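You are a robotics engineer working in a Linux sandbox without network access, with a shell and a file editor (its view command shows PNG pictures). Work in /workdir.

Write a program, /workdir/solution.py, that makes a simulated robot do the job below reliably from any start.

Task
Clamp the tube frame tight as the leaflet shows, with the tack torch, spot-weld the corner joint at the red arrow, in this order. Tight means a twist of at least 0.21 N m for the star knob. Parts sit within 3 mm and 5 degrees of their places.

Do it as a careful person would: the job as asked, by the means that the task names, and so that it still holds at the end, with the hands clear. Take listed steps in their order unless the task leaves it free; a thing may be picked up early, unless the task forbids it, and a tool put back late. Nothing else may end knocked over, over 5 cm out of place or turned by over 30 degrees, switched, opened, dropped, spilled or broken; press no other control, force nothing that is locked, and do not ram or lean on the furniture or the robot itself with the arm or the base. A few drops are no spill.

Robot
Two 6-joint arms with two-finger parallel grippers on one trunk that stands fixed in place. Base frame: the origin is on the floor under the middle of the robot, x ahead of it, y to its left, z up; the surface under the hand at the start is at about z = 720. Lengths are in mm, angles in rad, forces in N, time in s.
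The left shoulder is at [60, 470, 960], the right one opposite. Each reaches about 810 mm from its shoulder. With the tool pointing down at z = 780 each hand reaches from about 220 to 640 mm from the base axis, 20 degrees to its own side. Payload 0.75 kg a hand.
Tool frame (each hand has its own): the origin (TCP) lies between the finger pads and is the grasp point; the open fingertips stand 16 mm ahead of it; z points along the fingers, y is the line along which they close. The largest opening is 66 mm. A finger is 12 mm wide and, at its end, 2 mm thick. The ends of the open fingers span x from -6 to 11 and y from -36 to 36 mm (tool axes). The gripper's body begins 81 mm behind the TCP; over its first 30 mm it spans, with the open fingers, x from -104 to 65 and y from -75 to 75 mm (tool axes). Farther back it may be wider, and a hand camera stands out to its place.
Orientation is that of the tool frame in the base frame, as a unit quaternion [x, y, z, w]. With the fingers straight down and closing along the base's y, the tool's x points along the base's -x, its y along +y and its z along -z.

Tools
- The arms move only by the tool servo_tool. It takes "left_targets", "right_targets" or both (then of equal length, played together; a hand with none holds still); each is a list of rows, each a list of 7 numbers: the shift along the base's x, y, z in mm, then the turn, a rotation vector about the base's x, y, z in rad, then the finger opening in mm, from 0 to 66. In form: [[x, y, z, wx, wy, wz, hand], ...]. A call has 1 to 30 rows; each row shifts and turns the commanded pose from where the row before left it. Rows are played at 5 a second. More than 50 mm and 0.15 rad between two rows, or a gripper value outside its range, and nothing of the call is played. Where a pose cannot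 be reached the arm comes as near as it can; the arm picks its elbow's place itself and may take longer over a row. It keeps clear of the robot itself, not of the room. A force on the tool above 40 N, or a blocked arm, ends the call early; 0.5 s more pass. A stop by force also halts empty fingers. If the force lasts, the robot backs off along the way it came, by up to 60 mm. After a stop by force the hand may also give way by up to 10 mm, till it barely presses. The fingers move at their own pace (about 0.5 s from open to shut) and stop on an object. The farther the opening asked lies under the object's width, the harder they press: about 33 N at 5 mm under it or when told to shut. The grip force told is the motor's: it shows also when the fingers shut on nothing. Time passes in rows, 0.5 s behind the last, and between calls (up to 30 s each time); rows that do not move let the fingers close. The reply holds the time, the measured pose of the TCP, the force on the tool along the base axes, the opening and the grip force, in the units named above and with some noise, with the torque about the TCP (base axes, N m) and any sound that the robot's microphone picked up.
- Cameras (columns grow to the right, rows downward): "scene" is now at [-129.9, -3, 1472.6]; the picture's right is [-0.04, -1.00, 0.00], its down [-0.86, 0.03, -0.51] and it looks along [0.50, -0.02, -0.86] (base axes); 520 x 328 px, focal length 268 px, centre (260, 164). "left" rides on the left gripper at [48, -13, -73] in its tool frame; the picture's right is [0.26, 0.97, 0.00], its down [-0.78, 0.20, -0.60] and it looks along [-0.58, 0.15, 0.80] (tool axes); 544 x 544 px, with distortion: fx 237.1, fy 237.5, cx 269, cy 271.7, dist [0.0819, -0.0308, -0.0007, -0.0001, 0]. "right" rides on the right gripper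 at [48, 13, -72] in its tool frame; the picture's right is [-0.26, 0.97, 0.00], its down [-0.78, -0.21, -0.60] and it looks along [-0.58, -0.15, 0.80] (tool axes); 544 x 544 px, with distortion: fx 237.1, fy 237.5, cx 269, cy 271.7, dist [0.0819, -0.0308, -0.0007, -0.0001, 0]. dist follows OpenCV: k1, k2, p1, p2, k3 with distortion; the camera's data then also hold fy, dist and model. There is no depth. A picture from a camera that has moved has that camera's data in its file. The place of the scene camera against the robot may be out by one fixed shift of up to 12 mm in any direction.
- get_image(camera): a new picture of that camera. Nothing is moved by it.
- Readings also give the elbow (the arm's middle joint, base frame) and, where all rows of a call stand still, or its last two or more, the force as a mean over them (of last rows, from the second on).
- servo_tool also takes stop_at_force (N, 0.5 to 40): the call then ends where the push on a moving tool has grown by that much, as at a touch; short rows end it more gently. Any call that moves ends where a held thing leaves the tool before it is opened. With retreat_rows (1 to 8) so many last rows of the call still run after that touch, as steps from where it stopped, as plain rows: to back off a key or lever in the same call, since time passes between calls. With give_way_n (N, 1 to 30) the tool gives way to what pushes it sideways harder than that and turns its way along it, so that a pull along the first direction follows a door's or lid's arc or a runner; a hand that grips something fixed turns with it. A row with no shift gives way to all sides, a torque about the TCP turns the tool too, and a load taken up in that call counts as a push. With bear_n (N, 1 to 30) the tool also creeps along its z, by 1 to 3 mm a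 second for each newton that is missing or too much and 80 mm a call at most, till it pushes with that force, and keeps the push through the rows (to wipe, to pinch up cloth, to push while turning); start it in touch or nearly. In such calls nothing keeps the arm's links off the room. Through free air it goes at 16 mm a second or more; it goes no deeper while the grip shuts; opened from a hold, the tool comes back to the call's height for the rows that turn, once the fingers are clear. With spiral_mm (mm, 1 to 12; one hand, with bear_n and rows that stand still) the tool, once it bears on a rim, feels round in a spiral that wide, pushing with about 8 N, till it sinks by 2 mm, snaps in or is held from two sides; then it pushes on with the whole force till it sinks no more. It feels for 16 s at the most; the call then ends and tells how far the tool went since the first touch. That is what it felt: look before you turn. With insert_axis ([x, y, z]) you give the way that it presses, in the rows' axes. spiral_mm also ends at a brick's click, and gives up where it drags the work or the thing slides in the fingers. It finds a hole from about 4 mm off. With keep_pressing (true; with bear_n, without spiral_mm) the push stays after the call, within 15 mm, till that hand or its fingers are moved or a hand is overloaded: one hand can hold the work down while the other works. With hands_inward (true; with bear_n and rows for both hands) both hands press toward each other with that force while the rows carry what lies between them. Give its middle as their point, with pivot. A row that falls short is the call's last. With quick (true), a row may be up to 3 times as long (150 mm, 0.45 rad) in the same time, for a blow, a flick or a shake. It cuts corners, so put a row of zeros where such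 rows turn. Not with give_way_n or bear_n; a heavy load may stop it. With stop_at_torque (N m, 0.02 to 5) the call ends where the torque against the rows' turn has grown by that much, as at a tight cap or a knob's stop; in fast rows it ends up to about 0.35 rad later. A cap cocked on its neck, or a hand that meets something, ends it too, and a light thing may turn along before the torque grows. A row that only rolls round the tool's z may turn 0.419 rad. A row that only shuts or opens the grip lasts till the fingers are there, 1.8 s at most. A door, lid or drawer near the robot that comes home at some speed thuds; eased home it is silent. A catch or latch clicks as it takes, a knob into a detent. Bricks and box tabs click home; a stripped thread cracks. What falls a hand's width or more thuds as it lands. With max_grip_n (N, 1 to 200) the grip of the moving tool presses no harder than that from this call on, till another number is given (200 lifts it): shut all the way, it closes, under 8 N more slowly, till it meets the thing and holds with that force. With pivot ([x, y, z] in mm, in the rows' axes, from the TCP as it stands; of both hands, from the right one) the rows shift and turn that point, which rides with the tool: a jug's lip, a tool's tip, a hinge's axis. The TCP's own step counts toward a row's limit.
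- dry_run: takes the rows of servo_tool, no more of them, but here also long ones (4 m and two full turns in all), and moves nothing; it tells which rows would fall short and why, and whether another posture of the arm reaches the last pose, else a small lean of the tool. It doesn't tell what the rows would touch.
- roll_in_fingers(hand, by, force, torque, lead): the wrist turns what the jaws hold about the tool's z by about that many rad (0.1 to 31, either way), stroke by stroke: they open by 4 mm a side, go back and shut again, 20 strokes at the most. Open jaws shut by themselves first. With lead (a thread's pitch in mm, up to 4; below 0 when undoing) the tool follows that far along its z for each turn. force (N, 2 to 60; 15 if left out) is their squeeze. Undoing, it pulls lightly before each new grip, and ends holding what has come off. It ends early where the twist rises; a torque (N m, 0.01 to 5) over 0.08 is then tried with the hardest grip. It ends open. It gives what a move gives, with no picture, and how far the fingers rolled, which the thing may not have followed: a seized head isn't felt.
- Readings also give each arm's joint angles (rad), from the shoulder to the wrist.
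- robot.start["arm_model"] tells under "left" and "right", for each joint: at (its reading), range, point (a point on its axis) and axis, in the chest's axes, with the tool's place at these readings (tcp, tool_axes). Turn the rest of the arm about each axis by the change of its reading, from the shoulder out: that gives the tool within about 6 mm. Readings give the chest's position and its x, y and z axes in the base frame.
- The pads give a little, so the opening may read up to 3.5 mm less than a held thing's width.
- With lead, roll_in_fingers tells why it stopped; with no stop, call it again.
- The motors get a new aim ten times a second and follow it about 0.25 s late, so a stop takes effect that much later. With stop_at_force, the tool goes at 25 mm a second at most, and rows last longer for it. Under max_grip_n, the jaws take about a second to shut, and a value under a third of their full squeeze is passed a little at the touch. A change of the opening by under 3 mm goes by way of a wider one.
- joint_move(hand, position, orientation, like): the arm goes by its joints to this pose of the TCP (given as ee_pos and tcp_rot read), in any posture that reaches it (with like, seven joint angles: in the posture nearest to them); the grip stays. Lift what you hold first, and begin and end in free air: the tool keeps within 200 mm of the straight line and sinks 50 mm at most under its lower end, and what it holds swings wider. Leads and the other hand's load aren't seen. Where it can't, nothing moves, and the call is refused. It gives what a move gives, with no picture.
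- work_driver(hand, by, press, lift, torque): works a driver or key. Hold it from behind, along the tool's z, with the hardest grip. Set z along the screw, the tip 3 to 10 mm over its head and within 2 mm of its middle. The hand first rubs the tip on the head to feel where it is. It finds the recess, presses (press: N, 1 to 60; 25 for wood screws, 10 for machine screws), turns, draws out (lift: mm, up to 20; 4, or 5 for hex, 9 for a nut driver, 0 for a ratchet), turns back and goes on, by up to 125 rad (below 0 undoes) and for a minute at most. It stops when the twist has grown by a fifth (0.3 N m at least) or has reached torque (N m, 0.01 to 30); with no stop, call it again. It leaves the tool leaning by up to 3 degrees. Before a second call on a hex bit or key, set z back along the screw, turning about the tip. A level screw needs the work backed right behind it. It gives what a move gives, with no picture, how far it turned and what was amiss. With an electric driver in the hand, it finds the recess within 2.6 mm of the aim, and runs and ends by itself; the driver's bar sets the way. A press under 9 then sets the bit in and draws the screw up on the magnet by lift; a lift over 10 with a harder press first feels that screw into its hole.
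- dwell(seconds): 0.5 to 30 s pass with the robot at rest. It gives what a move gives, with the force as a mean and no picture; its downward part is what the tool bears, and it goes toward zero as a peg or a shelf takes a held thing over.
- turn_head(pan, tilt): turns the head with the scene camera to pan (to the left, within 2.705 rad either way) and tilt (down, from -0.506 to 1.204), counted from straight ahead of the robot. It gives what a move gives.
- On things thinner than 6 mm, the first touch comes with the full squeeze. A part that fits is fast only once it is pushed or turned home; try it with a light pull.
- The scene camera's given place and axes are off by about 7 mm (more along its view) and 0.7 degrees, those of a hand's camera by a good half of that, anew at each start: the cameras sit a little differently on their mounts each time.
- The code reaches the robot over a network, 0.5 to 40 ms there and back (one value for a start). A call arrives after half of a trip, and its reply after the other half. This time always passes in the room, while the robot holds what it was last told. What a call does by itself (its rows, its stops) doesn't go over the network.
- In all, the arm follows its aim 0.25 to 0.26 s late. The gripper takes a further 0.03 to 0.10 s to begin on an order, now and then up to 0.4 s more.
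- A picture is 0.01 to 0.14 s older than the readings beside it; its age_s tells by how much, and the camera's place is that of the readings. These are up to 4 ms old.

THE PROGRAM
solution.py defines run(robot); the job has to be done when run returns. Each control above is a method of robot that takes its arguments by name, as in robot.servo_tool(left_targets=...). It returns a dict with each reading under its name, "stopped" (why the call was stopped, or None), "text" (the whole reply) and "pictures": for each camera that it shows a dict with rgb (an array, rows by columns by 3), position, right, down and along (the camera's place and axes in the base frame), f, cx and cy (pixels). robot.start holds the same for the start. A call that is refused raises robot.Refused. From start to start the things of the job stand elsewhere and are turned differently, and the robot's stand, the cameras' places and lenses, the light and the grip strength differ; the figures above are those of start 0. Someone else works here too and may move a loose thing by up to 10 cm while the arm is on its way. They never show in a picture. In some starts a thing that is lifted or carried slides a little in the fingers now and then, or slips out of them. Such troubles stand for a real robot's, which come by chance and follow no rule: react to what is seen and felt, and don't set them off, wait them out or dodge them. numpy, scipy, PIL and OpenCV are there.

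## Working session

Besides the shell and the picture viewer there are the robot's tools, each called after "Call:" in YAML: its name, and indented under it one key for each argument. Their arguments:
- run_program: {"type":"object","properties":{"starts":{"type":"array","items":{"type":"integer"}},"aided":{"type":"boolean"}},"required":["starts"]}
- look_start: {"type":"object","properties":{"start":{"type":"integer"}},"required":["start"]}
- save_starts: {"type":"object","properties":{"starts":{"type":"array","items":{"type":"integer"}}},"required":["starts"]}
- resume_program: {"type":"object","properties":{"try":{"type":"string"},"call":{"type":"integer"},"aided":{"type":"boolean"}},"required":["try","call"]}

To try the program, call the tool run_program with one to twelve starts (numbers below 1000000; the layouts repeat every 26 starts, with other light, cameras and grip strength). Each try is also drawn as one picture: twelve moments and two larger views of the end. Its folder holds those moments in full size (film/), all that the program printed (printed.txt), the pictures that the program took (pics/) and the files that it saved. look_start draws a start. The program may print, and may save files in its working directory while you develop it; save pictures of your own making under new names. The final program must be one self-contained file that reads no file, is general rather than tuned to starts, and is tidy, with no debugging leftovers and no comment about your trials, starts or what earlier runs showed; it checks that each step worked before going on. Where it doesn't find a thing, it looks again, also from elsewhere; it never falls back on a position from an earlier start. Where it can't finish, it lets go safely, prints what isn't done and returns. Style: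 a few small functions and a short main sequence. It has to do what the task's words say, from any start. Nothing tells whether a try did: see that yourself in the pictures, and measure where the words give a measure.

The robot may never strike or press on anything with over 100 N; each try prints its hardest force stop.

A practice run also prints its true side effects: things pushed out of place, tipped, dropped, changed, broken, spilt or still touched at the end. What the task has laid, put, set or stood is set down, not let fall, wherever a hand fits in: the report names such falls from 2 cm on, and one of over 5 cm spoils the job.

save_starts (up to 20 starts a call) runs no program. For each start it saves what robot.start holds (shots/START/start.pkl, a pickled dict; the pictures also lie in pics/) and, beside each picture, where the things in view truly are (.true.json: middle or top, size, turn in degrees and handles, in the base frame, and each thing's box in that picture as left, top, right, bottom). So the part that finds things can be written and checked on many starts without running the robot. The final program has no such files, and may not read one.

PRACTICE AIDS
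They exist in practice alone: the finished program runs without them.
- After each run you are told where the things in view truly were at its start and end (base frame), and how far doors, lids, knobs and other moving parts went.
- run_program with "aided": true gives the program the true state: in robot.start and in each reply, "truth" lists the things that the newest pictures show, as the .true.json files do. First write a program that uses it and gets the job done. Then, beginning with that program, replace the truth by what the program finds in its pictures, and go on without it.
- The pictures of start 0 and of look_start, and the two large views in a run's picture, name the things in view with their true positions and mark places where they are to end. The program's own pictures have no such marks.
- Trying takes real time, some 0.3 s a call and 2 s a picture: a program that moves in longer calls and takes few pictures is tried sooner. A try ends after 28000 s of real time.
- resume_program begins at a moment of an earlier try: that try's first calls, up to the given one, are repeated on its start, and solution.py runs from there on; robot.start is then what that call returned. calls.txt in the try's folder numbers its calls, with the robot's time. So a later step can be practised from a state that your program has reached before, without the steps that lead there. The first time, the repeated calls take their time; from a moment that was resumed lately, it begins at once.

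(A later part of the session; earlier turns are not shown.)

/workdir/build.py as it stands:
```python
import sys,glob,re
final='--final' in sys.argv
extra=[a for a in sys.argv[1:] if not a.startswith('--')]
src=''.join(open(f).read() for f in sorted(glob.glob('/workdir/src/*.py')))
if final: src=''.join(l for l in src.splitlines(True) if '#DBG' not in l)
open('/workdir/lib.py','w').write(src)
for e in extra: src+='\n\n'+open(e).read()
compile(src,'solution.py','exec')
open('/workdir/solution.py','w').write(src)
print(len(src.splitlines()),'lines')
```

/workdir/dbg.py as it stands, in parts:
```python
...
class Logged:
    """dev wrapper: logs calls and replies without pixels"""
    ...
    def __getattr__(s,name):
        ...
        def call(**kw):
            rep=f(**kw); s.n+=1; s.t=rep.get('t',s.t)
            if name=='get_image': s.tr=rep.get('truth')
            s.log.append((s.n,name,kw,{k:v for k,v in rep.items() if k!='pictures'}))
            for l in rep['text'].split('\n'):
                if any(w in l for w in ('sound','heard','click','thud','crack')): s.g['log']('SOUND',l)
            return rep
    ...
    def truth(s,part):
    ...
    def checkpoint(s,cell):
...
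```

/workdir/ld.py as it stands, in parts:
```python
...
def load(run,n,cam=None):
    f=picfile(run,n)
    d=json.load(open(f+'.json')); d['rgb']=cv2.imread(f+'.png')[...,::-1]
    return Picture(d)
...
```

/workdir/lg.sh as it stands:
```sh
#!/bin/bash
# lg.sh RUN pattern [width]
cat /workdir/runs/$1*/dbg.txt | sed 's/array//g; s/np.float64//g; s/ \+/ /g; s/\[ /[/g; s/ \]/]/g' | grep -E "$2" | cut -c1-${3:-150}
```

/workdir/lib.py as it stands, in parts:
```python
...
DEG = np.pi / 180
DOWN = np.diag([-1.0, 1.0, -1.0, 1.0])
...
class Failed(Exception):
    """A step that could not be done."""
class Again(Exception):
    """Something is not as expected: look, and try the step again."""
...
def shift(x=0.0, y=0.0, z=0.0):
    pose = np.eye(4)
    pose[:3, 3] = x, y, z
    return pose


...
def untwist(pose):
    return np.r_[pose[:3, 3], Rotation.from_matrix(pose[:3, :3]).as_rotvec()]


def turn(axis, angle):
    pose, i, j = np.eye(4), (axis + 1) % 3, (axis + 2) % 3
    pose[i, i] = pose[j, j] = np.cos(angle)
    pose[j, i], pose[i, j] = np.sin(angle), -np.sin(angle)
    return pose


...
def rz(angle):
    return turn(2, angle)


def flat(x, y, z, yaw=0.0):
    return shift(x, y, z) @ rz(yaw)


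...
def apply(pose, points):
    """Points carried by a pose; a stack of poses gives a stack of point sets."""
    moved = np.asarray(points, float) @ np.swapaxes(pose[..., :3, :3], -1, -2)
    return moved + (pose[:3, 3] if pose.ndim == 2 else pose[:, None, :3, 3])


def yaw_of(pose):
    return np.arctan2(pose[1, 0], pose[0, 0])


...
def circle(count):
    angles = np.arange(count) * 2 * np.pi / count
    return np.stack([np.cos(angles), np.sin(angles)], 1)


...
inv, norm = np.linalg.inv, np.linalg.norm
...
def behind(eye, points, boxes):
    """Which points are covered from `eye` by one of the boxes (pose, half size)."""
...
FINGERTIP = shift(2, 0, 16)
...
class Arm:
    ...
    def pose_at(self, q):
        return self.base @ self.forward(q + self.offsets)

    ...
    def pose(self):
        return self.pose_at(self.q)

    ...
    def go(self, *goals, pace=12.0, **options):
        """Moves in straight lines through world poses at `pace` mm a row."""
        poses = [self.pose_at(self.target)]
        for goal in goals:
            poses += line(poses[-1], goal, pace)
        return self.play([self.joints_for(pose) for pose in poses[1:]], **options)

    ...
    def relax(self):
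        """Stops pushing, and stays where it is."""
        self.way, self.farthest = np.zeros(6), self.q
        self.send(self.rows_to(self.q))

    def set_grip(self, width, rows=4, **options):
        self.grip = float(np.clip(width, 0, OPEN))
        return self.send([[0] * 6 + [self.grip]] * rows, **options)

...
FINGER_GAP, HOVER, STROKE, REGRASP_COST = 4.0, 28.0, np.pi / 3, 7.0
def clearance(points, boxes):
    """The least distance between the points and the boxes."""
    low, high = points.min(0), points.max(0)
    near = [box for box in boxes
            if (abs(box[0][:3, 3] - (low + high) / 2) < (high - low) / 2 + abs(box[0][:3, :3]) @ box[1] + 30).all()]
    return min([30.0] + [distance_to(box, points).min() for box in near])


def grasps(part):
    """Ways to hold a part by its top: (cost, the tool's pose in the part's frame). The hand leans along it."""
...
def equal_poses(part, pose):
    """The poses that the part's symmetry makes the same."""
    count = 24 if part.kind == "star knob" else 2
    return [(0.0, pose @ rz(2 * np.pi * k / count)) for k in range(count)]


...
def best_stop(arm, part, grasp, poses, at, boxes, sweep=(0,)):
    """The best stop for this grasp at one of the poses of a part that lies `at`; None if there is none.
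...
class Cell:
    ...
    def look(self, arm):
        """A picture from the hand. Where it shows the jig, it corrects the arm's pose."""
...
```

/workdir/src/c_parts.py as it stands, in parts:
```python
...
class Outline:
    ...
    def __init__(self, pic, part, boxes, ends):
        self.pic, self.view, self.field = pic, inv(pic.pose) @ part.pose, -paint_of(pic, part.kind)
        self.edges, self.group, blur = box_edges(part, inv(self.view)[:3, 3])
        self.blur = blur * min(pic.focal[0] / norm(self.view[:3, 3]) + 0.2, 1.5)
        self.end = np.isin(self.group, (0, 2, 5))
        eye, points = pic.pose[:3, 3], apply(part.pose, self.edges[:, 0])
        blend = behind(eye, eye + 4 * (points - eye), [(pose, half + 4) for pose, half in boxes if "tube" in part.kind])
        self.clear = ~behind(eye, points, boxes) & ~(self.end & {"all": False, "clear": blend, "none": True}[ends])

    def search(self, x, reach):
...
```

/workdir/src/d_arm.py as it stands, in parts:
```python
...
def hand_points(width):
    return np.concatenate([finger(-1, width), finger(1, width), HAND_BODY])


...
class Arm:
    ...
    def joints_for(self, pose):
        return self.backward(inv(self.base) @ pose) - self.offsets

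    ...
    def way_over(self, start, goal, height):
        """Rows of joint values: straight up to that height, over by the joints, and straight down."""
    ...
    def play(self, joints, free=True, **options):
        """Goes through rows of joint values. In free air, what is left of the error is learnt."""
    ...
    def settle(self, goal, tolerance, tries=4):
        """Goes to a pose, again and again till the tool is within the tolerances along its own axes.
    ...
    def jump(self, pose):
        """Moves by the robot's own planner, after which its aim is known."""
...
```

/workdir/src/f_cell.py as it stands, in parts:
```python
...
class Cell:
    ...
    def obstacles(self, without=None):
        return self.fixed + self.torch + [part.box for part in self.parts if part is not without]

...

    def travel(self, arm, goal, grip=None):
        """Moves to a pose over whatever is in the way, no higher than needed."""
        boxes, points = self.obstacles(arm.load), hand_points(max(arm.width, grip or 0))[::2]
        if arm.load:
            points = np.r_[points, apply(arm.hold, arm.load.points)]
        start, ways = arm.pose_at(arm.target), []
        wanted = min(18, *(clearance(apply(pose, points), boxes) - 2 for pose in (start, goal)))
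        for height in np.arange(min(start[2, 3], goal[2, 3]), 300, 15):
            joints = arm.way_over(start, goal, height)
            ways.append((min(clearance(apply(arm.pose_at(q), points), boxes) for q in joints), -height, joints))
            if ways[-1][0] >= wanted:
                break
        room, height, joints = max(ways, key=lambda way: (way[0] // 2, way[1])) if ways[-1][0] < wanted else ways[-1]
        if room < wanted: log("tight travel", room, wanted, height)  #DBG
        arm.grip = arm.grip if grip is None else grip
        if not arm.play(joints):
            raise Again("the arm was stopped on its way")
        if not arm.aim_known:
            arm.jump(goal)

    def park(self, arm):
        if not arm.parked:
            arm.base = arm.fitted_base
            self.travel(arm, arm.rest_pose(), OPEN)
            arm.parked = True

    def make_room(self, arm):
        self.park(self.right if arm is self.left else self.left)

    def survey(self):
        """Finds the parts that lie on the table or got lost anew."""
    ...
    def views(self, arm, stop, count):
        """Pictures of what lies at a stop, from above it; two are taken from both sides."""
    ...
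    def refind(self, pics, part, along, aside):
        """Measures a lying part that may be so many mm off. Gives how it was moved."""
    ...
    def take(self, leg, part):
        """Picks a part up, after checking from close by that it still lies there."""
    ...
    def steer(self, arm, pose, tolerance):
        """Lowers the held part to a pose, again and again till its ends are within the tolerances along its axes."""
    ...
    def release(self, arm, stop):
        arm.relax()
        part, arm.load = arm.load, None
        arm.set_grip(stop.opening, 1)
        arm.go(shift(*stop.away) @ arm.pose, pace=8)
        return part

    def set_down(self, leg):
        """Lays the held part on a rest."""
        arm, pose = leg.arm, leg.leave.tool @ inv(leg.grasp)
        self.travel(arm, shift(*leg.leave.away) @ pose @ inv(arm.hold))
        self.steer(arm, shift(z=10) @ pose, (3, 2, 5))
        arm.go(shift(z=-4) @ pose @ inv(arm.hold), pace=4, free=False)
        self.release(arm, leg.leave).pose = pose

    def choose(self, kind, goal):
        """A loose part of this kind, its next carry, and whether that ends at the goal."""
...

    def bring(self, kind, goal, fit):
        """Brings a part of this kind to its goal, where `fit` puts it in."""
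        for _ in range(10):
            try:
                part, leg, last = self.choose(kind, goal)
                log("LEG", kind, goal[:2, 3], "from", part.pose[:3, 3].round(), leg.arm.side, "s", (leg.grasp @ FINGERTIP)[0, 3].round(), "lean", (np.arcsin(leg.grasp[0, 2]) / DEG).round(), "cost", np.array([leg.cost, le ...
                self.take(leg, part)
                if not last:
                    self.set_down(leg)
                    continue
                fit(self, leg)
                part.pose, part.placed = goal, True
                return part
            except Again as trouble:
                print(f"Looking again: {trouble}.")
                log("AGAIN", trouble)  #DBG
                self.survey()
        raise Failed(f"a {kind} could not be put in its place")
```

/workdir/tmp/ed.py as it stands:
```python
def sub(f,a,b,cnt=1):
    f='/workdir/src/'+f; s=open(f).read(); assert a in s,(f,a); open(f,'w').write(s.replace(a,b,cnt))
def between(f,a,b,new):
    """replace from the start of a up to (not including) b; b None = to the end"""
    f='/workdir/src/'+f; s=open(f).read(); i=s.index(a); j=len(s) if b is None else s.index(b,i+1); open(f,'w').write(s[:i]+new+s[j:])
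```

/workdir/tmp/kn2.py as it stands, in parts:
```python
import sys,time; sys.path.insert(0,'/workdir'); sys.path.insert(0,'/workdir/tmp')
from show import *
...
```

```bash
cd /workdir && ./lg.sh 018 "." 230 | head -70
```

```text
[0 1112s] yaw 60.59365270692696 [0.52 0.75 1.21 0.01 1.16 -0.51]
[3 1119s] turned 0 True 0.25 by 120 w 30.2 tw -0.03 -0.02 lag [6. -3. 13. 3. -13. -3.] [-2.81 -97.59 41.17] [(([0., -100., 44.]), 135.0)]
[7 1132s] turned 1 True 0.25 by 120 w 30.2 tw 0.13 -0.04 lag [3. -7. 3. 3. 1. -6.] [-1. -98.38 45.37] [(([0., -100., 43.]), 16.0)]
[11 1144s] turned 2 True 0.25 by 120 w 30.5 tw 0.02 -0.07 lag [2. -11. -0. 3. 8. -11.] [-0.49 -98.58 47.86] [(([0., -100., 43.]), -104.0)]
[15 1155s] turned 3 True 0.25 by 120 w 30.5 tw 0.04 -0.02 lag [1. -12. 3. -0. -0. -11.] [0.79 -99.36 46.95] [(([0., -100., 43.]), 136.0)]
[19 1167s] turned 4 True 0.25 by 119 w 30.5 tw 0.05 -0.1 lag [2. -10. 2. -0. 2. -14.] [0.15 -99.1 45.86] [(([0., -100., 42.]), 17.0)]
[23 1179s] turned 5 True 0.25 by 120 w 30.2 tw 0.03 -0.09 lag [3. -2. -9. 2. 16. -5.] [-0.99 -98.35 44.4] [(([0., -100., 42.]), -104.0)]
[27 1191s] turned 6 True 0.25 by 120 w 30.2 tw -0.01 -0.08 lag [2. -2. 0. 3. 1. -6.] [-0.94 -98.6 41.48] [(([0., -100., 41.]), 136.0)]
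[28 1192s] CHECKPOINT 28 t 1191.8
[31 1202s] turned 7 True 0.25 by 119 w 30.5 tw 0.06 -0.13 lag [2. -2. 3. -0. -3. -13.] [-0.39 -99.03 40.67] [(([0., -100., 41.]), 17.0)]
[35 1214s] turned 8 True 0.25 by 120 w 30.5 tw -0.01 -0.02 lag [2. -0. -5. 1. 7. -4.] [-0.24 -98.73 41.39] [(([0., -100., 41.]), -104.0)]
[39 1226s] turned 9 True 0.25 by 120 w 30.5 tw 0.04 -0.03 lag [2. 2. -4. 1. 3. -1.] [-0.34 -98.82 39.69] [(([0., -100., 40.]), 136.0)]
[43 1238s] cut short right stopped in row 18 (right hand): the torque grew by the amount asked; the commanded pose is now the measured one t: 1237.8
[43 1238s] turned 10 False 0.25 by 110 w 30.2 tw -0.02 0.22 lag [0. 0. 0. 0. 0. 0.] [-1.29 -98.42 38.18] [(([0., -100., 40.]), 26.0)]
[43 1238s] t: 1237.8
left_ee_pos: [359.4, 523.2, 944.6]
left_tcp_rot: [0.023, 0.999, -0.025, 0.009]
left_ft_force: [0.1, -0.3, 0.0]
left_ft_torque: [-0.01, 0.0, 0.01]
left_grip_width: 65.9
left_gripper_force: 0.2
left_joint angles: [-0.211, -0.103, 0.0, 2.087, 0.058, 1.154, -0.281]
left_elbow: [88.1, 475.9, 1264.9]
right_ee_pos: [515.8, -208.9, 784.5]
right_tcp_rot: [0.186, 0.982, 0.011, 0.001]
right_ft_force: [-5.3, -2.1, 0.4]
right_ft_torque: [0.07, -0.36, -0.23]
right_grip_width: 30.2
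right_gripper_force: 32.9
right_joint angles: [0.513, 0.805, 0.0, 1.257, 0.019, 1.065, 0.88]
right_elbow: [284.0, -344.1, 1124.8]
right joints allow a turn about the tool's z of: [2.094, -3.84]
chest position: [0.0, 0.1, 960.1]
chest axes: [[1.0, 0.0, 0.0], [0.0, 1.0, 0.0], [0.0, 0.0, 1.0]]
head pan, tilt: [-0.175, 0.962]
stopped in row 18 (right hand): the torque grew by the amount asked; the commanded pose is now the measured one
[44 1239s] dwell 0.1739041504150415
[49 1251s] turned 11 True 0.35 by 120 w 0.0 tw 0.03 -0.04 lag [-9. -22. -1. -3. -2. -5.] [7.02 -102.38 51.98] [(([0., -100., 40.]), 27.0)]
[53 1259s] cut short right stopped in row 5 (right hand): the torque grew by the amount asked; the commanded pose is now the measured one t: 1259.1
[53 1259s] turned 12 False 0.35 by 22 w 30.2 tw 0.04 0.54 lag [0. 0. 0. 0. 0. 0.] [0.85 -94.83 51.22] [(([0., -100., 40.]), 11.0)]
[53 1259s] t: 1259.1
left_ee_pos: [359.4, 523.2, 944.6]
left_tcp_rot: [0.023, 0.999, -0.025, 0.009]
left_ft_force: [0.2, -0.5, -0.5]
left_ft_torque: [0.0, -0.01, -0.02]
left_grip_width: 65.9
left_gripper_force: 0.0
left_joint angles: [-0.211, -0.103, 0.0, 2.087, 0.058, 1.154, -0.281]
left_elbow: [88.1, 475.9, 1264.9]
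right_ee_pos: [516.6, -202.8, 797.6]
right_tcp_rot: [-0.548, 0.837, 0.006, 0.012]
right_ft_force: [-5.4, -2.2, 1.5]
right_ft_torque: [-0.12, -0.59, -0.56]
right_grip_width: 30.2
right_gripper_force: 33.0
right_joint angles: [0.524, 0.789, 0.0, 1.236, 0.014, 1.094, -0.641]
right_elbow: [281.0, -342.0, 1128.9]
right joints allow a turn about the tool's z of: [3.665, -2.269]
chest position: [-0.1, 0.1, 960.1]
chest axes: [[1.0, 0.0, 0.0001], [0.0, 1.0, 0.0], [-0.0001, 0.0, 1.0]]
head pan, tilt: [-0.175, 0.962]
stopped in row 5 (right hand): the torque grew by the amount asked; the commanded pose is now the measured one
[54 1260s] dwell 0.3826054288634273
[59 1268s] turned 13 True 0.44999999999999996 by 121 w 23.0 tw 0.03 0.04 lag [-19. -5. -11. -18. -20. -1.] [14.31 -107.3 45.47] [(([0., -100., 40.]), 8.0)]
[63 1276s] cut short right stopped in row 4 (right hand): the torque grew by the amount asked; the commanded pose is now the measured one t: 1276.5
[63 1276s] turned 14 False 0.44999999999999996 by 12 w 30.5 tw 0.14 0.12 lag [0. 0. 0. 0. 0. 0.] [-0.92 -100.26 43.22] [(([0., -100., 40.]), 7.0)]
[63 1276s] t: 1276.5
left_ee_pos: [359.4, 523.2, 944.6]
left_tcp_rot: [0.023, 0.999, -0.025, 0.009]
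left_ft_force: [-0.8, -0.5, 0.3]
```

```bash
cd /workdir && ./lg.sh 018 "turned 1|dwell|SOUND|turned 2" 230 | tail -22; python3 - <<'EOF'
import pickle,numpy as np
np.set_printoptions(precision=3,suppress=True,linewidth=200)
log,_=pickle.load(open('/workdir/runs/018_start17/log.pkl','rb'))
for n,name,kw,rep in log[41:58]:
    print(n,name,len(kw.get('right_targets',[])),np.array(kw['right_targets']).sum(0)[:6] if 'right_targets' in kw else '',rep['t'],rep['right_ee_pos'],rep['right_joint angles'][-1],rep['right_ft_torque'],rep['right_grip_width'])
EOF
```

```text
[7 1132s] turned 1 True 0.25 by 120 w 30.2 tw 0.13 -0.04 lag [3. -7. 3. 3. 1. -6.] [-1. -98.38 45.37] [(([0., -100., 43.]), 16.0)]
[11 1144s] turned 2 True 0.25 by 120 w 30.5 tw 0.02 -0.07 lag [2. -11. -0. 3. 8. -11.] [-0.49 -98.58 47.86] [(([0., -100., 43.]), -104.0)]
[43 1238s] turned 10 False 0.25 by 110 w 30.2 tw -0.02 0.22 lag [0. 0. 0. 0. 0. 0.] [-1.29 -98.42 38.18] [(([0., -100., 40.]), 26.0)]
[44 1239s] dwell 0.1739041504150415
[49 1251s] turned 11 True 0.35 by 120 w 0.0 tw 0.03 -0.04 lag [-9. -22. -1. -3. -2. -5.] [7.02 -102.38 51.98] [(([0., -100., 40.]), 27.0)]
[53 1259s] turned 12 False 0.35 by 22 w 30.2 tw 0.04 0.54 lag [0. 0. 0. 0. 0. 0.] [0.85 -94.83 51.22] [(([0., -100., 40.]), 11.0)]
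[54 1260s] dwell 0.3826054288634273
[59 1268s] turned 13 True 0.44999999999999996 by 121 w 23.0 tw 0.03 0.04 lag [-19. -5. -11. -18. -20. -1.] [14.31 -107.3 45.47] [(([0., -100., 40.]), 8.0)]
[63 1276s] turned 14 False 0.44999999999999996 by 12 w 30.5 tw 0.14 0.12 lag [0. 0. 0. 0. 0. 0.] [-0.92 -100.26 43.22] [(([0., -100., 40.]), 7.0)]
[64 1278s] dwell 0.14980495513968212
[69 1286s] turned 15 True 0.5499999999999999 by 119 w 31.3 tw 0.05 -0.28 lag [2. -3. 3. -3. -5. -24.] [0.45 -99.35 41.06] [(([0., -100., 40.]), 6.0)]
[73 1297s] turned 16 False 0.5499999999999999 by 51 w 30.8 tw 0.12 0.18 lag [0. 0. 0. 0. 0. 0.] [-3.72 -101.54 42.38] [(([0., -100., 40.]), 6.0)]
[74 1298s] dwell 0.08752624182660304
[79 1307s] turned 17 False 0.6499999999999999 by 62 w 30.5 tw 0.04 0.32 lag [0. 0. 0. 0. 0. 0.] [-6.01 -101.38 41.32] [(([0., -100., 40.]), 3.0)]
[80 1308s] dwell 0.14853044100767476
[85 1317s] turned 18 False 0.7499999999999999 by 66 w 30.8 tw 0.04 0.24 lag [0. 0. 0. 0. 0. 0.] [-5.83 -101.07 41.6] [(([0., -100., 40.]), -1.0)]
[86 1318s] dwell 0.18765243356524433
[91 1330s] turned 19 True 0.8499999999999999 by 118 w 30.8 tw -0.07 -0.57 lag [9. -5. 9. -0. -1. -38.] [-3.98 -97.26 40.1] [(([0., -100., 40.]), -2.0)]
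[95 1343s] turned 20 True 0.8499999999999999 by 120 w 27.0 tw -0.0 -0.14 lag [-15. -1. -9. -18. -19. -7.] [11.94 -105.88 43.19] [(([0., -100., 40.]), -3.0)]
[99 1355s] turned 21 True 0.8499999999999999 by 118 w 31.1 tw 0.0 -0.52 lag [2. 0. 0. -5. -4. -32.] [0.64 -99.5 39.87] [(([0., -100., 40.]), -3.0)]
42 servo_tool 1 [0. 0. 0. 0. 0. 0.] 1232.6 [514.3, -206.9, 785.1] -1.031 [0.16, -0.15, 0.02] 30.2
43 servo_tool 18 [ 3.301 -5.28   0.73   0.022  0.041 -2.104] 1237.8 [515.8, -208.9, 784.5] 0.88 [0.07, -0.36, -0.23] 30.2
44 dwell 0  1238.8 [515.8, -208.9, 784.5] 0.873 [0.09, -0.31, -0.18] 30.2
45 servo_tool 1 [0. 0. 0. 0. 0. 0.] 1239.8 [515.5, -208.9, 784.7] 0.855 [-0.01, -0.1, 0.01] 44.3
46 servo_tool 20 [ 7.987  6.851 31.548 -0.063 -0.131  1.918] 1244.3 [522.9, -202.8, 808.6] -1.077 [-0.12, 0.03, -0.04] 44.3
47 joint_move 0  1245.1 [520.9, -206.0, 798.4] -1.038 [-0.17, 0.62, 0.02] 44.6
48 servo_tool 1 [0. 0. 0. 0. 0. 0.] 1246.5 [517.9, -204.4, 798.0] -1.033 [-0.24, 0.41, -0.02] 0.0
49 servo_tool 18 [ 3.739 -2.778  9.78   0.08   0.056 -2.097] 1250.6 [523.6, -213.4, 798.4] 1.051 [-0.06, 0.06, 0.04] 0.0
50 servo_tool 1 [0. 0. 0. 0. 0. 0.] 1251.7 [521.5, -209.1, 798.3] 1.054 [0.1, -0.12, -0.05] 43.7
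51 servo_tool 21 [-2.767  4.734  0.    -0.118 -0.102  2.098] 1256.5 [517.5, -205.7, 797.3] -1.028 [-0.06, 0.24, -0.07] 43.7
52 servo_tool 1 [0. 0. 0. 0. 0. 0.] 1257.4 [514.3, -204.5, 796.9] -1.031 [-0.06, 0.27, -0.03] 31.1
53 servo_tool 18 [ 1.65  -5.766 -6.118  0.038  0.071 -2.099] 1259.1 [516.6, -202.8, 797.6] -0.641 [-0.12, -0.59, -0.56] 30.2
54 dwell 0  1260.1 [516.5, -202.8, 797.7] -0.649 [0.04, -0.35, -0.39] 30.2
55 servo_tool 1 [0. 0. 0. 0. 0. 0.] 1261.0 [517.6, -202.6, 798.4] -0.679 [-0.1, 0.38, -0.07] 44.3
56 servo_tool 6 [ 1.423 -4.444 -6.764 -0.006 -0.016  0.384] 1262.7 [519.0, -204.8, 795.6] -1.073 [-0.16, 0.34, -0.03] 44.3
57 joint_move 0  1263.5 [519.4, -205.9, 795.2] -1.037 [-0.03, 0.18, -0.01] 44.3
58 servo_tool 1 [0. 0. 0. 0. 0. 0.] 1264.4 [514.5, -205.3, 793.8] -1.031 [0.06, -0.35, -0.04] 30.8
```

```bash
cd /workdir && cat > exp/r5.py <<'EOF'
RESUME='/workdir/runs/018_start17/state_28.pkl'
def tk(cell,seat):
    c=[t for t in cell.robot.log[-1][3].get('truth',[]) if t['name']=='star knob']
    c=[t for t in c if norm(np.array(t['centre'])-[515,-110,732]-seat[:3,3])<40]
    return [(t['yaw']) for t in c]
def resumed(cell):
    arm=cell.right; seat=flat(0,-100,41)
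    grasp=shift(0,0,10-12)@DOWN@inv(FINGERTIP)
    mid=30*DEG; half=60*DEG
    def tool(a,z=0): return shift(z=z)@seat@rz(mid+a)@grasp
    for k in range(6):
        arm.go(tool(half),pace=28)
        arm.set_grip(0,1)
        angles=[-60] if k<3 else [-20,*range(-25,-90,-5)] if k==3 else range(55,-40,-5) if k==4 else [30,0,-30,-60]
        for a in angles:
            arm.go(tool(a*DEG),pace=28,free=False)
            log('turned',k,a,'w',arm.width,'tw',round(arm.twist,2),'lag',((arm.q-arm.target)*1000).round(),round(yaw_of(arm.pose@inv(grasp))/DEG),tk(cell,seat))
        if k==2: 
            p=arm.pose; arm.go(shift(z=8)@arm.pose_at(arm.target),free=False); log('pull',arm.pose[:3,3]-p[:3,3],arm.reply['right_ft_force']); arm.relax()
        arm.set_grip(44,1); log('opened',tk(cell,seat))
    arm.set_grip(46,1); arm.go(shift(z=30)@arm.pose); cell.look(arm)
    cell.robot.checkpoint(cell)
EOF
python3 build.py exp/r5.py
```

```text
1327 lines
```

Call:
resume_program:
  try: "018_start17"
  call: 712
  aided: true

```text
start 17: the program ran to its end; ended at 1276 s after 63 calls; force stops 1, the hardest at 40 N; side effects: none; picture: runs/019_start17/film.png
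truly, at the start (base frame, mm): long tube middle [517.0, 115.0, 730.0], turned -8.0 degrees; long tube middle [520.0, 181.0, 730.0], turned 0.0 degrees; cross tube middle [445.0, 225.0, 730.0], turned 0.0 degrees; cross tube middle [666.0, 231.0, 730.0], turned -7.0 degrees; cross tube middle [460.0, 273.0, 730.0], turned 0.0 degrees; cross tube middle [635.0, 275.0, 730.0], turned 0.0 degrees; short tube middle [418.0, -358.0, 730.0], turned -29.0 degrees; short tube middle [422.0, -439.0, 730.0], turned -176.0 degrees; short tube middle [532.0, -330.0, 730.0], turned -10.0 degrees; short tube middle [542.0, -387.0, 730.0], turned -9.0 degrees; short tube middle [694.0, -353.0, 730.0], turned -71.0 degrees; short tube middle [641.0, -459.0, 730.0], turned 73.0 degrees; clamp bar middle [616.0, 379.0, 725.0], turned 165.0 degrees; star knob middle [492.0, -624.0, 730.0], turned -93.0 degrees; tack torch middle [547.0, -530.0, 800.0], turned 180.0 degrees; frame jig middle [515.0, -110.0, 746.0], turned -90.0 degrees
truly, at the end (base frame, mm): long tube middle [425.0, -110.0, 742.0], turned -90.0 degrees; long tube middle [605.0, -110.0, 742.0], turned -90.0 degrees; cross tube middle [516.0, -260.0, 742.0], turned -180.0 degrees; cross tube middle [516.0, -160.0, 742.0], turned 180.0 degrees; cross tube middle [516.0, 40.0, 742.0], turned 0.0 degrees; cross tube middle [516.0, -60.0, 742.0], turned 180.0 degrees; short tube middle [480.0, -9.0, 742.0], turned -90.0 degrees; short tube middle [480.0, -209.0, 742.0], turned -90.0 degrees; short tube middle [550.0, -9.0, 742.0], turned 90.0 degrees; short tube middle [550.0, -210.0, 742.0], turned -90.0 degrees; short tube middle [550.0, -110.0, 742.0], turned 90.0 degrees; short tube middle [480.0, -110.0, 742.0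], turned -90.0 degrees; clamp bar middle [516.0, -109.0, 757.0], turned -90.0 degrees; star knob middle [515.0, -210.0, 772.0], turned 58.0 degrees; tack torch middle [547.0, -530.0, 800.0], turned 180.0 degrees; frame jig middle [515.0, -110.0, 746.0], turned -90.0 degrees
real 67 s
```

```bash
cd /workdir && ./lg.sh 019 "." 130 | head -70
```

```text
[3 1200s] turned 0 -60 w 30.5 tw -0.04 lag [3. -3. 3. -1. -3. -6.] -29 [16.0]
[4 1201s] opened [16.0]
[7 1209s] turned 1 -60 w 30.5 tw -0.06 lag [3. -1. 0. -2. -1. -5.] -29 [-103.0]
[8 1210s] opened [-104.0]
[11 1219s] turned 2 -60 w 30.2 tw -0.11 lag [7. -4. 6. -6. -4. -2.] -29 [137.0]
[12 1219s] pull [-0.3 -0. 0.3] [-13.3, -6.4, -14.1]
[14 1221s] opened [136.0]
[17 1228s] cut short right stopped in row 9 (right hand): the arm was blocked; the commanded pose is now the measured one t: 1228.
[17 1228s] turned 3 -20 w 38.6 tw -0.78 lag [0. 0. 0. 0. 0. 0.] 54 [119.0]
[18 1230s] cut short right stopped in row 5 (right hand): the arm was blocked (hand on something outside); the commanded pose is n
[18 1230s] turned 3 -25 w 39.2 tw -0.81 lag [0. 0. 0. 0. 0. 0.] 53 [118.0]
[19 1231s] cut short right stopped in row 5 (right hand): the arm was blocked; the commanded pose is now the measured one t: 1230.
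[19 1231s] turned 3 -30 w 29.4 tw 0.4 lag [0. 0. 0. 0. 0. 0.] 44 [126.0]
[20 1233s] turned 3 -35 w 25.4 tw -0.87 lag [22. 21. -4. -15. 52. -57.] 0 [97.0]
[21 1234s] turned 3 -40 w 24.6 tw -0.84 lag [24. 21. -2. -12. 51. -59.] -5 [94.0]
[22 1235s] turned 3 -45 w 21.9 tw -0.26 lag [30. 19. -0. -11. 50. -13.] -12 [94.0]
[23 1235s] turned 3 -50 w 20.5 tw -0.41 lag [33. 20. -2. -10. 52. -20.] -17 [93.0]
[24 1236s] turned 3 -55 w 19.4 tw -0.51 lag [34. 20. -3. -6. 51. -34.] -21 [89.0]
[25 1237s] turned 3 -60 w 14.9 tw 0.0 lag [41. 21. -8. -6. 52. 4.] -28 [86.0]
[26 1237s] turned 3 -65 w 14.0 tw -0.05 lag [43. 21. -11. -4. 48. 9.] -33 [81.0]
[27 1238s] cut short right stopped in row 1 (right hand): the force on the tool passed its limit at 40 N (the readings are from af
[27 1238s] turned 3 -70 w 0.0 tw 0.09 lag [0. 0. 0. 0. 0. 0.] -35 [48.0]
[28 1239s] turned 3 -75 w 0.0 tw -0.01 lag [40. -4. -3. 18. 16. -5.] -43 [42.0]
[29 1240s] turned 3 -80 w 0.0 tw 0.01 lag [39. -5. -0. 21. 5. -10.] -48 [39.0]
[30 1241s] turned 3 -85 w 0.0 tw 0.02 lag [39. -4. -2. 20. 5. -6.] -53 [38.0]
[31 1242s] opened [76.0]
[34 1248s] turned 4 55 w 0.0 tw -0.01 lag [-10. 3. -47. 14. 45. -26.] 86 [76.0]
[35 1249s] turned 4 50 w 0.0 tw -0.06 lag [-11. -3. -34. 13. 27. -27.] 81 [76.0]
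[36 1250s] turned 4 45 w 0.0 tw -0.04 lag [-11. -4. -32. 12. 23. -32.] 76 [76.0]
[37 1250s] turned 4 40 w 0.0 tw -0.06 lag [-10. -6. -30. 11. 22. -28.] 71 [76.0]
[38 1251s] turned 4 35 w 0.0 tw -0.04 lag [-11. -5. -30. 9. 18. -34.] 66 [76.0]
[39 1252s] turned 4 30 w 0.0 tw -0.14 lag [-13. -6. -29. 12. 17. -36.] 61 [75.0]
[40 1252s] turned 4 25 w 0.0 tw -0.04 lag [-14. -8. -25. 13. 10. -36.] 56 [75.0]
[41 1253s] turned 4 20 w 0.0 tw -0.13 lag [-15. -11. -20. 13. 2. -36.] 51 [75.0]
[42 1254s] turned 4 15 w 0.0 tw -0.07 lag [-15. -11. -19. 13. 1. -37.] 46 [75.0]
[43 1255s] turned 4 10 w 0.0 tw -0.06 lag [-15. -15. -12. 10. -8. -29.] 41 [75.0]
[44 1256s] turned 4 5 w 0.0 tw 0.0 lag [-15. -16. -10. 10. -8. -30.] 36 [75.0]
[45 1256s] turned 4 0 w 0.0 tw -0.03 lag [-15. -17. -8. 8. -10. -29.] 31 [75.0]
[46 1257s] turned 4 -5 w 0.0 tw -0.07 lag [-15. -18. -7. 5. -11. -29.] 26 [75.0]
[47 1258s] turned 4 -10 w 0.0 tw -0.13 lag [-15. -19. -3. 4. -17. -28.] 21 [75.0]
[48 1258s] turned 4 -15 w 0.0 tw -0.04 lag [-15. -22. 2. 1. -22. -22.] 15 [75.0]
[49 1259s] turned 4 -20 w 0.0 tw -0.04 lag [-14. -20. -1. -4. -18. -17.] 10 [75.0]
[50 1260s] turned 4 -25 w 0.0 tw -0.05 lag [-14. -20. -2. -5. -17. -19.] 5 [75.0]
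[51 1260s] turned 4 -30 w 0.0 tw -0.06 lag [-15. -29. 15. -6. -35. -19.] 0 [75.0]
[52 1261s] turned 4 -35 w 0.0 tw -0.06 lag [-14. -32. 23. -9. -42. -16.] -5 [75.0]
[53 1262s] opened [59.0]
[56 1268s] turned 5 30 w 0.0 tw -0.13 lag [-7. -13. -14. 5. 3. -23.] 61 [59.0]
[57 1269s] turned 5 0 w 0.0 tw -0.09 lag [-11. -19. -2. 2. -17. -23.] 31 [59.0]
[58 1271s] turned 5 -30 w 0.0 tw -0.08 lag [-11. -31. 20. -11. -40. -7.] 0 [58.0]
[59 1272s] turned 5 -60 w 0.0 tw -0.02 lag [-5. -41. 38. -30. -57. 10.] -30 [58.0]
[60 1273s] opened [58.0]
[63 1276s] CHECKPOINT 63 t 1275.8
```

```bash
cd /workdir && python3 - <<'EOF'
import pickle,numpy as np
np.set_printoptions(precision=3,suppress=True,linewidth=200)
log,_=pickle.load(open('/workdir/runs/019_start17/log.pkl','rb'))
for n,name,kw,rep in log[8:21]:
    print(n,name,len(kw.get('right_targets',[])),np.array(kw['right_targets']).sum(0)[:6] if 'right_targets' in kw else '',rep['t'],rep['right_ee_pos'],np.array(rep['right_joint angles'])[[0,1,3,4,5,6]],rep['right_ft_force'],rep['right_grip_width'])
print(np.array(log[16][2]['right_targets']))
EOF
```

```text
9 servo_tool 17 [-2.669  4.722  0.004 -0.068 -0.062  2.102] 1214.2 [515.7, -207.8, 788.5] [ 0.518  0.798  1.253  0.014  1.073 -1.021] [-8.7, -5.3, 0.4] 44.3
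10 servo_tool 1 [0. 0. 0. 0. 0. 0.] 1215.2 [514.5, -207.5, 788.3] [ 0.518  0.798  1.253  0.014  1.077 -1.023] [2.1, 1.3, 3.2] 30.2
11 servo_tool 15 [ 2.384 -4.702 -0.658  0.065  0.062 -2.101] 1218.7 [515.1, -209.0, 787.7] [0.517 0.796 1.258 0.012 1.07  1.061] [-11.5, -3.3, 2.1] 30.2
12 servo_tool 1 [ 2.422  1.349 11.721  0.003 -0.005  0.   ] 1219.4 [514.8, -209.0, 788.0] [0.517 0.796 1.258 0.014 1.073 1.065] [-13.3, -6.4, -14.1] 30.2
13 servo_tool 1 [ -6.828   0.301 -20.742  -0.015   0.022   0.009] 1220.1 [515.1, -209.0, 787.7] [0.517 0.798 1.257 0.014 1.073 1.066] [0.2, -0.3, 5.8] 30.2
14 servo_tool 1 [0. 0. 0. 0. 0. 0.] 1221.0 [514.8, -209.4, 785.6] [0.517 0.801 1.257 0.01  1.072 1.07 ] [-5.4, -4.4, 4.0] 44.3
15 servo_tool 17 [ -0.348   1.109 -10.308  -0.022  -0.025   2.091] 1225.0 [513.9, -208.5, 773.0] [ 0.517  0.833  1.243  0.016  1.07  -1.021] [-2.8, -2.8, 1.5] 44.3
16 servo_tool 1 [0. 0. 0. 0. 0. 0.] 1225.9 [514.4, -208.8, 773.0] [ 0.517  0.833  1.241  0.014  1.07  -1.023] [-5.0, -2.9, -0.2] 28.1
17 servo_tool 11 [ 1.69  -2.915  7.865  0.011  0.022 -1.403] 1228.1 [515.8, -214.6, 773.5] [ 0.515  0.833  1.243 -0.01   1.077 -0.386] [-4.4, -1.6, -2.2] 38.6
18 servo_tool 8 [10.105  9.079 41.711  0.104 -0.03  -0.861] 1229.5 [515.6, -214.5, 773.8] [ 0.52   0.833  1.241 -0.028  1.08  -0.356] [0.2, 0.2, -1.0] 39.2
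19 servo_tool 8 [10.314  8.801 41.405  0.125 -0.03  -0.929] 1230.9 [510.5, -212.9, 776.9] [ 0.531  0.829  1.234 -0.033  1.114 -0.182] [-4.2, 3.7, 7.9] 29.4
20 servo_tool 8 [15.408  7.023 38.297  0.13  -0.055 -0.854] 1233.0 [501.6, -208.6, 777.5] [0.534 0.822 1.248 0.002 1.126 0.571] [-4.7, 6.2, -2.2] 25.4
21 servo_tool 1 [-0.021 -0.176 -0.009  0.005  0.004 -0.087] 1233.8 [500.5, -207.5, 777.4] [0.536 0.822 1.25  0.003 1.126 0.658] [-19.3, -3.0, -6.3] 24.6
[[ 0.428  0.1    3.945  0.003 -0.003 -0.072  0.   ]
 [ 0.428  0.1    3.945  0.003 -0.003 -0.072  0.   ]
 [-1.202 -0.941 -0.029 -0.002  0.01  -0.139  0.   ]
 [ 0.197 -0.169  0.     0.001  0.002 -0.14   0.   ]
 [ 0.197 -0.169  0.     0.001  0.002 -0.14   0.   ]
 [ 0.661 -0.993  0.     0.001  0.002 -0.141  0.   ]
 [ 0.196 -0.169  0.     0.001  0.002 -0.14   0.   ]
 [ 0.196 -0.169  0.     0.001  0.002 -0.14   0.   ]
 [ 0.196 -0.169  0.     0.001  0.002 -0.14   0.   ]
 [ 0.196 -0.169  0.     0.001  0.002 -0.14   0.   ]
 [ 0.196 -0.169  0.     0.001  0.002 -0.14   0.   ]]
```

View /workdir/runs/019_start17/film.png

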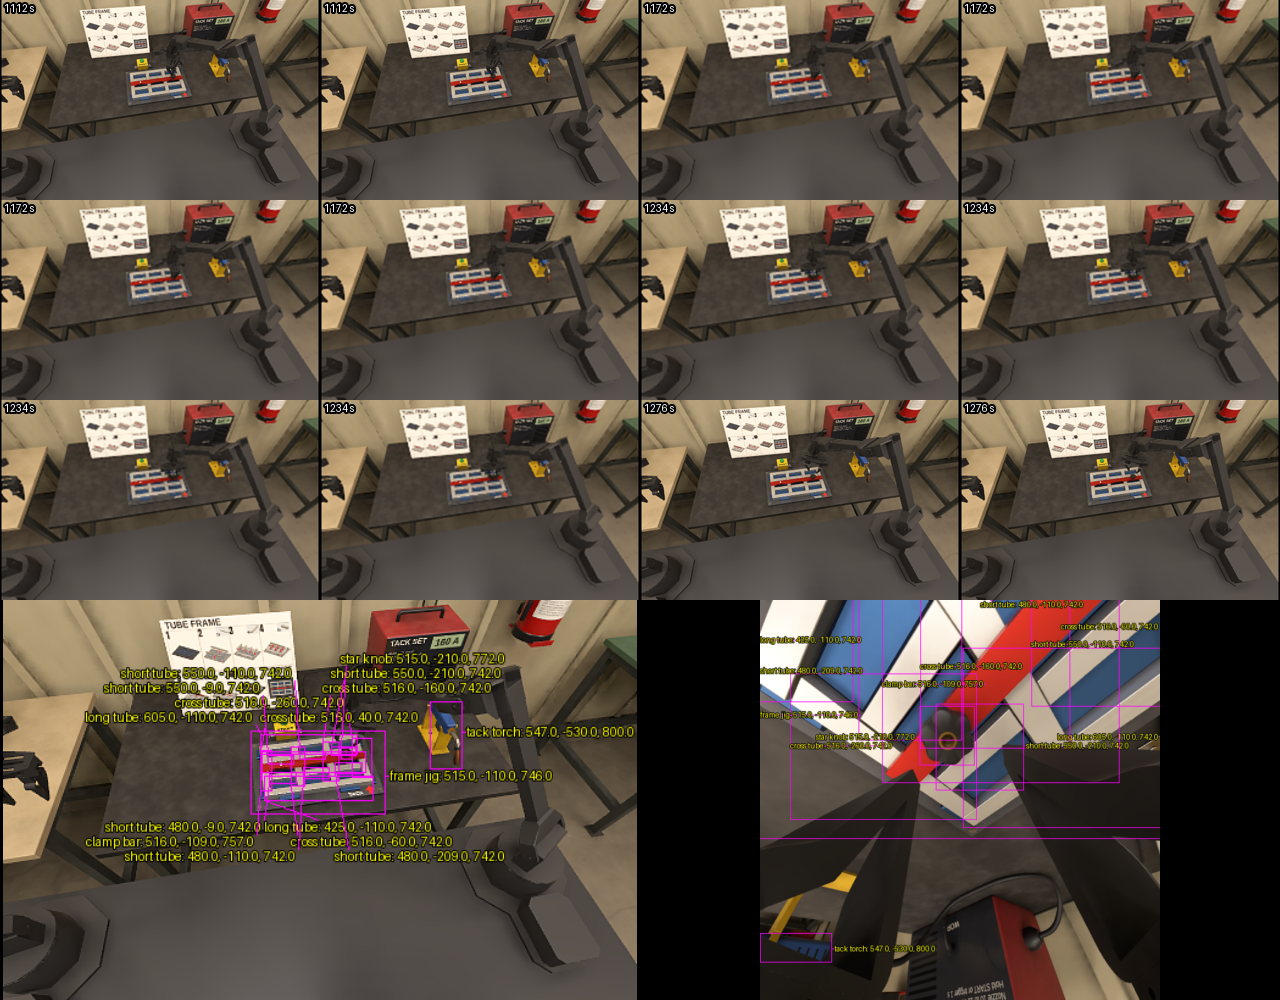

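```bash
cd /workdir && cat > src/h_knob.py <<'EOF'


# ---------------------------------------------------------------- the knobs

KNOB_STARTED, KNOB_HOME, PITCH = 47.0, 40.0, 1.25
TWIST_STEP, TIGHT, WRIST_FRICTION = 20 * DEG, 0.3, 0.07


def swing(arm, seat, grasp, start, end, hop=0.0):
    """Turns the hand about the stud; with open fingers it hops, so as to come down on its place."""
    shares = np.linspace(0, 1, int(abs(end - start) / 0.13) + 2)[1:]
    poses = [shift(z=hop) @ seat @ rz(start + u * (end - start)) @ grasp for u in shares]
    poses += [seat @ rz(end) @ grasp] if hop else []
    return arm.play([arm.joints_for(pose) for pose in poses], free=hop > 0)


def start_knob(cell, leg):
    """Sets the knob on its stud and gives it a first turn. A light pull tells whether the thread has taken."""
    arm, seat = leg.arm, leg.leave.tool @ inv(leg.grasp)
    cell.travel(arm, shift(z=20) @ seat @ rz(STROKE / 2) @ inv(arm.hold))
    for attempt in range(12):
        aim = seat @ shift(*circle(7)[3 * attempt % 7] * max(attempt - 2, 0) / 4)
        cell.steer(arm, shift(z=10) @ aim @ rz(STROKE / 2), (1, 1, 3))
        arm.go(shift(z=-3) @ aim @ rz(STROKE / 2) @ inv(arm.hold), pace=3, free=False)
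        log("set on", untwist(inv(seat) @ arm.load.pose)[:3], cell.robot.truth(arm.load))  #DBG
        swing(arm, shift(z=-3) @ aim, inv(arm.hold), STROKE / 2, -STROKE / 2)
        down = arm.pose
        arm.go(shift(z=9) @ down, pace=4, free=False)
        log("pulled", (arm.pose - down)[:3, 3], cell.robot.truth(arm.load))  #DBG
        if arm.pose[2, 3] - down[2, 3] < 3:
            cell.release(arm, leg.leave)
            return
    raise Failed("the knob does not take on its stud")


def best_turn(cell, knob):
    """The arm, grasp and stop for turning a knob on its stud, and half the widest stroke that they allow."""
    ways = []
    for arm, (cost, grasp), half in itertools.product(cell.arms, grasps(knob), np.array([30, 45, 60, 80]) * DEG):
        arm.base = arm.fitted_base
        sweep = np.linspace(-half, half, 5)
        stop = best_stop(arm, knob, grasp, equal_poses(knob, knob.pose), knob.pose, cell.obstacles(knob), sweep)
        ways += [(cost + stop.cost + 2 / half, arm, grasp, stop, half)] if stop else []
    if not ways:
        raise Failed("the knob is out of reach")
    return min(ways, key=lambda way: way[0])[1:]


def tighten(cell, knob):
    """Runs a knob down stroke by stroke, till the wrist feels that it is tight."""
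    arm, grasp, stop, half = best_turn(cell, knob)
    seat, upright = stop.tool @ inv(grasp), abs(grasp[2, 2])
    log("TURN", arm.side, "lean", np.arccos(upright) / DEG, "half", half / DEG)  #DBG
    cell.make_room(arm)
    cell.refind(cell.views(arm, stop, 2), knob, 2, 2)
    knob.pose, seat[2, 3] = seat, np.clip(knob.pose[2, 3], KNOB_HOME + 1, KNOB_STARTED)
    cell.travel(arm, shift(*stop.away) @ stop.tool, stop.opening + 6)
    cell.look(arm)
    arm.settle(shift(z=15) @ seat @ rz(half) @ grasp, (2, 2, 4))
    angles, start, tight = np.linspace(half, -half, int(2 * half / TWIST_STEP + 0.9) + 1), half, False
    for _ in range(int(16 * np.pi / (2 * half))):
        for _ in range(3):
            moved, start = swing(arm, seat, grasp, start, half, hop=6), half
            if (abs(apply(inv(seat @ rz(half) @ grasp), arm.pose[:3, 3])) < (2.5, 3, 3.5)).all():
                break
        arm.set_grip(0, 1)
        log("stroke", arm.width, untwist(inv(seat @ rz(half) @ grasp) @ arm.pose)[:3], cell.robot.truth(knob))  #DBG
        for angle in angles[1:]:
            moved = moved and abs(arm.width - 2 * knob.half[0] + 1) < 3 and swing(arm, seat, grasp, start, angle)
            start, tight = angle, moved and -arm.twist > WRIST_FRICTION + TIGHT * upright
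            log("   twist", round(arm.twist, 2), arm.width, cell.robot.yaw(knob))  #DBG
            if tight or not moved:
                break
        arm.set_grip(stop.opening + 6, 1)
        if tight or not moved:
            break
        seat[2, 3] = max(seat[2, 3] - PITCH * half / np.pi, KNOB_HOME + 1)
    arm.go(shift(*stop.away) @ arm.pose, pace=8)
    if not tight:
        raise Again("the knob is not tight yet")
EOF
cat >> dbg.py <<'EOF'
def _yaw(s,part):
    t=s.log[-1][3].get('truth')
    if not t: return ''
    b=s.g['CELL'].base; o=np.linalg.inv(b)[:3,3]
    J=np.array([round((o[0]-15)/50)*50+15,round((o[1]-40)/50)*50+40,732])
    c=[x for x in t if x['name']==part.kind and np.linalg.norm(np.array(x['centre'])-J-part.pose[:3,3])<30]
    return [(x['yaw'],x['centre'][2]-732) for x in c]
Logged.yaw=_yaw
EOF
sed -i "s/if name=='get_image': s.tr=rep.get('truth')/s.tr=rep.get('truth') or s.tr/" dbg.py
python3 - <<'EOF'
import sys; sys.path.insert(0,'/workdir/tmp')
from ed import *
sub('c_parts.py','''        blend = behind(eye, eye + 4 * (points - eye), [(pose, half + 4) for pose, half in boxes if "tube" in part.kind])
''','''        blend = behind(eye, eye + 4 * (points - eye), [(pose, half + 4) for pose, half in boxes if "tube" in part.kind])
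        blend |= part.kind == "star knob"
''')
between('f_cell.py','''    def travel(self''','''    def park(self''','''    def route(self, arm, goal, width):
        """Rows of joint values that lead to a pose over whatever is in the way, no higher than needed."""
        boxes, points = self.obstacles(arm.load), hand_points(width)[::2]
        if arm.load:
            points = np.r_[points, apply(arm.hold, arm.load.points)]
        start, ways = arm.pose_at(arm.target), []
        wanted = min(18, *(clearance(apply(pose, points), boxes) - 2 for pose in (start, goal)))
        for height in np.arange(min(start[2, 3], goal[2, 3], 290), 300, 15):
            joints = arm.way_over(start, goal, height)
            ways.append((min(clearance(apply(arm.pose_at(q), points), boxes) for q in joints), joints))
            if ways[-1][0] >= wanted:
                return joints
        log("tight travel", max(way[0] for way in ways), wanted)  #DBG
        return max(ways, key=lambda way: way[0] // 2)[1]

    def travel(self, arm, goal, grip=None):
        """Moves to a pose; where the arm is stopped, it rises and sets out anew."""
        arm.grip = arm.grip if grip is None else grip
        for _ in range(3):
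            if not arm.aim_known:
                arm.go(shift(z=40) @ arm.pose)
                arm.jump(arm.pose)
            if arm.play(self.route(arm, goal, max(arm.width, arm.grip))):
                return
        raise Failed(f"the {arm.side} arm is blocked")

''')
between('f_cell.py','''    def bring(self''',None,'''    def bring(self, kind, goal, fit):
        """Sees to it that a part of this kind is at the goal, where `fit` puts it in. Gives the part."""
        for part in self.parts:
            if part.placed and norm(part.pose[:3, 3] - goal[:3, 3]) < 12:
                return part
        for _ in range(4):
            part, leg, last = self.choose(kind, goal)
            log("LEG", kind, goal[:2, 3], "from", part.pose[:3, 3].round(), leg.arm.side, "s", (leg.grasp @ FINGERTIP)[0, 3].round(), "lean", (np.arcsin(leg.grasp[0, 2]) / DEG).round(), "cost", np.array([leg.cost, leg.take.cost, leg.leave.cost]), last or (leg.leave.tool @ inv(leg.grasp))[:3, 3])  #DBG
            self.take(leg, part)
            if last:
                fit(self, leg)
                part.pose, part.placed = goal, True
                return part
            self.set_down(leg)
        raise Again(f"the {kind} does not get to its place")

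    def persist(self, step, *details):
        """Does a step. After a trouble it looks over the bench and begins the step anew."""
        for attempt in range(10):
            try:
                if attempt:
                    self.survey()
                return step(self, *details)
            except Again as trouble:
                print(f"Looking again: {trouble}.")
                log("AGAIN", trouble)  #DBG
        raise Failed("too many troubles")
''')
EOF
cat > exp/r6.py <<'EOF'
RESUME='/workdir/runs/017_start17/state_12.pkl'
def clamp(cell,seat): tighten(cell, cell.bring("star knob", seat, start_knob))
def resumed(cell):
    for y in (100,-100):
        cell.persist(clamp, flat(0,y,KNOB_STARTED))
        cell.robot.checkpoint(cell)
    for a in cell.arms: cell.park(a)
    cell.robot.checkpoint(cell)
EOF
python3 build.py exp/r6.py; grep -n "def jump" -A10 src/d_arm.py | head -3
```

```text
1409 lines
215:    def jump(self, pose):
216-        """Moves by the robot's own planner, after which its aim is known."""
217-        q = self.joints_for(pose)
```

Call:
resume_program:
  try: "017_start17"
  call: 590
  aided: true

```text
start 17: the program ran to its end; ended at 1526 s after 357 calls; force stops 1, the hardest at 40 N; side effects: fr knob0 is still touched; picture: runs/020_start17/film.png
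truly, at the start (base frame, mm): long tube middle [517.0, 115.0, 730.0], turned -8.0 degrees; long tube middle [520.0, 181.0, 730.0], turned 0.0 degrees; cross tube middle [445.0, 225.0, 730.0], turned 0.0 degrees; cross tube middle [666.0, 231.0, 730.0], turned -7.0 degrees; cross tube middle [460.0, 273.0, 730.0], turned 0.0 degrees; cross tube middle [635.0, 275.0, 730.0], turned 0.0 degrees; short tube middle [418.0, -358.0, 730.0], turned -29.0 degrees; short tube middle [422.0, -439.0, 730.0], turned -176.0 degrees; short tube middle [532.0, -330.0, 730.0], turned -10.0 degrees; short tube middle [542.0, -387.0, 730.0], turned -9.0 degrees; short tube middle [694.0, -353.0, 730.0], turned -71.0 degrees; short tube middle [641.0, -459.0, 730.0], turned 73.0 degrees; clamp bar middle [616.0, 379.0, 725.0], turned 165.0 degrees; star knob middle [492.0, -624.0, 730.0], turned -93.0 degrees; tack torch middle [547.0, -530.0, 800.0], turned 180.0 degrees; frame jig middle [515.0, -110.0, 746.0], turned -90.0 degrees
truly, at the end (base frame, mm): long tube middle [425.0, -110.0, 742.0], turned -90.0 degrees; long tube middle [605.0, -110.0, 742.0], turned -90.0 degrees; cross tube middle [516.0, -260.0, 742.0], turned -180.0 degrees; cross tube middle [516.0, -160.0, 742.0], turned 180.0 degrees; cross tube middle [516.0, 40.0, 742.0], turned 0.0 degrees; cross tube middle [516.0, -60.0, 742.0], turned 180.0 degrees; short tube middle [480.0, -9.0, 742.0], turned -90.0 degrees; short tube middle [480.0, -209.0, 742.0], turned -90.0 degrees; short tube middle [550.0, -9.0, 742.0], turned 90.0 degrees; short tube middle [550.0, -210.0, 742.0], turned -90.0 degrees; short tube middle [550.0, -110.0, 742.0], turned 90.0 degrees; short tube middle [480.0, -110.0, 742.0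], turned -90.0 degrees; clamp bar middle [516.0, -110.0, 757.0], turned -90.0 degrees; star knob middle [516.0, -221.0, 790.0], turned -59.0 degrees; star knob middle [515.0, -10.0, 772.0], turned 169.0 degrees; tack torch middle [547.0, -530.0, 800.0], turned 180.0 degrees
Looking again: the knob is not tight yet.
Looking again: the star knob is not where it was.
   def clamp(cell,seat): tighten(cell, cell.bring("star knob", seat, start_knob))
                                        ~~~~~~~~~~^^^^^^^^^^^^^^^^^^^^^^^^^^^^^^^
  File "solution.py", line 1195, in bring
    fit(self, leg)
    ~~~^^^^^^^^^^^
  File "solution.py", line 1328, in start_knob
    raise Failed("the knob does not take on its stud")
<run_path>.Failed: the knob does not take on its stud

real 406 s
```

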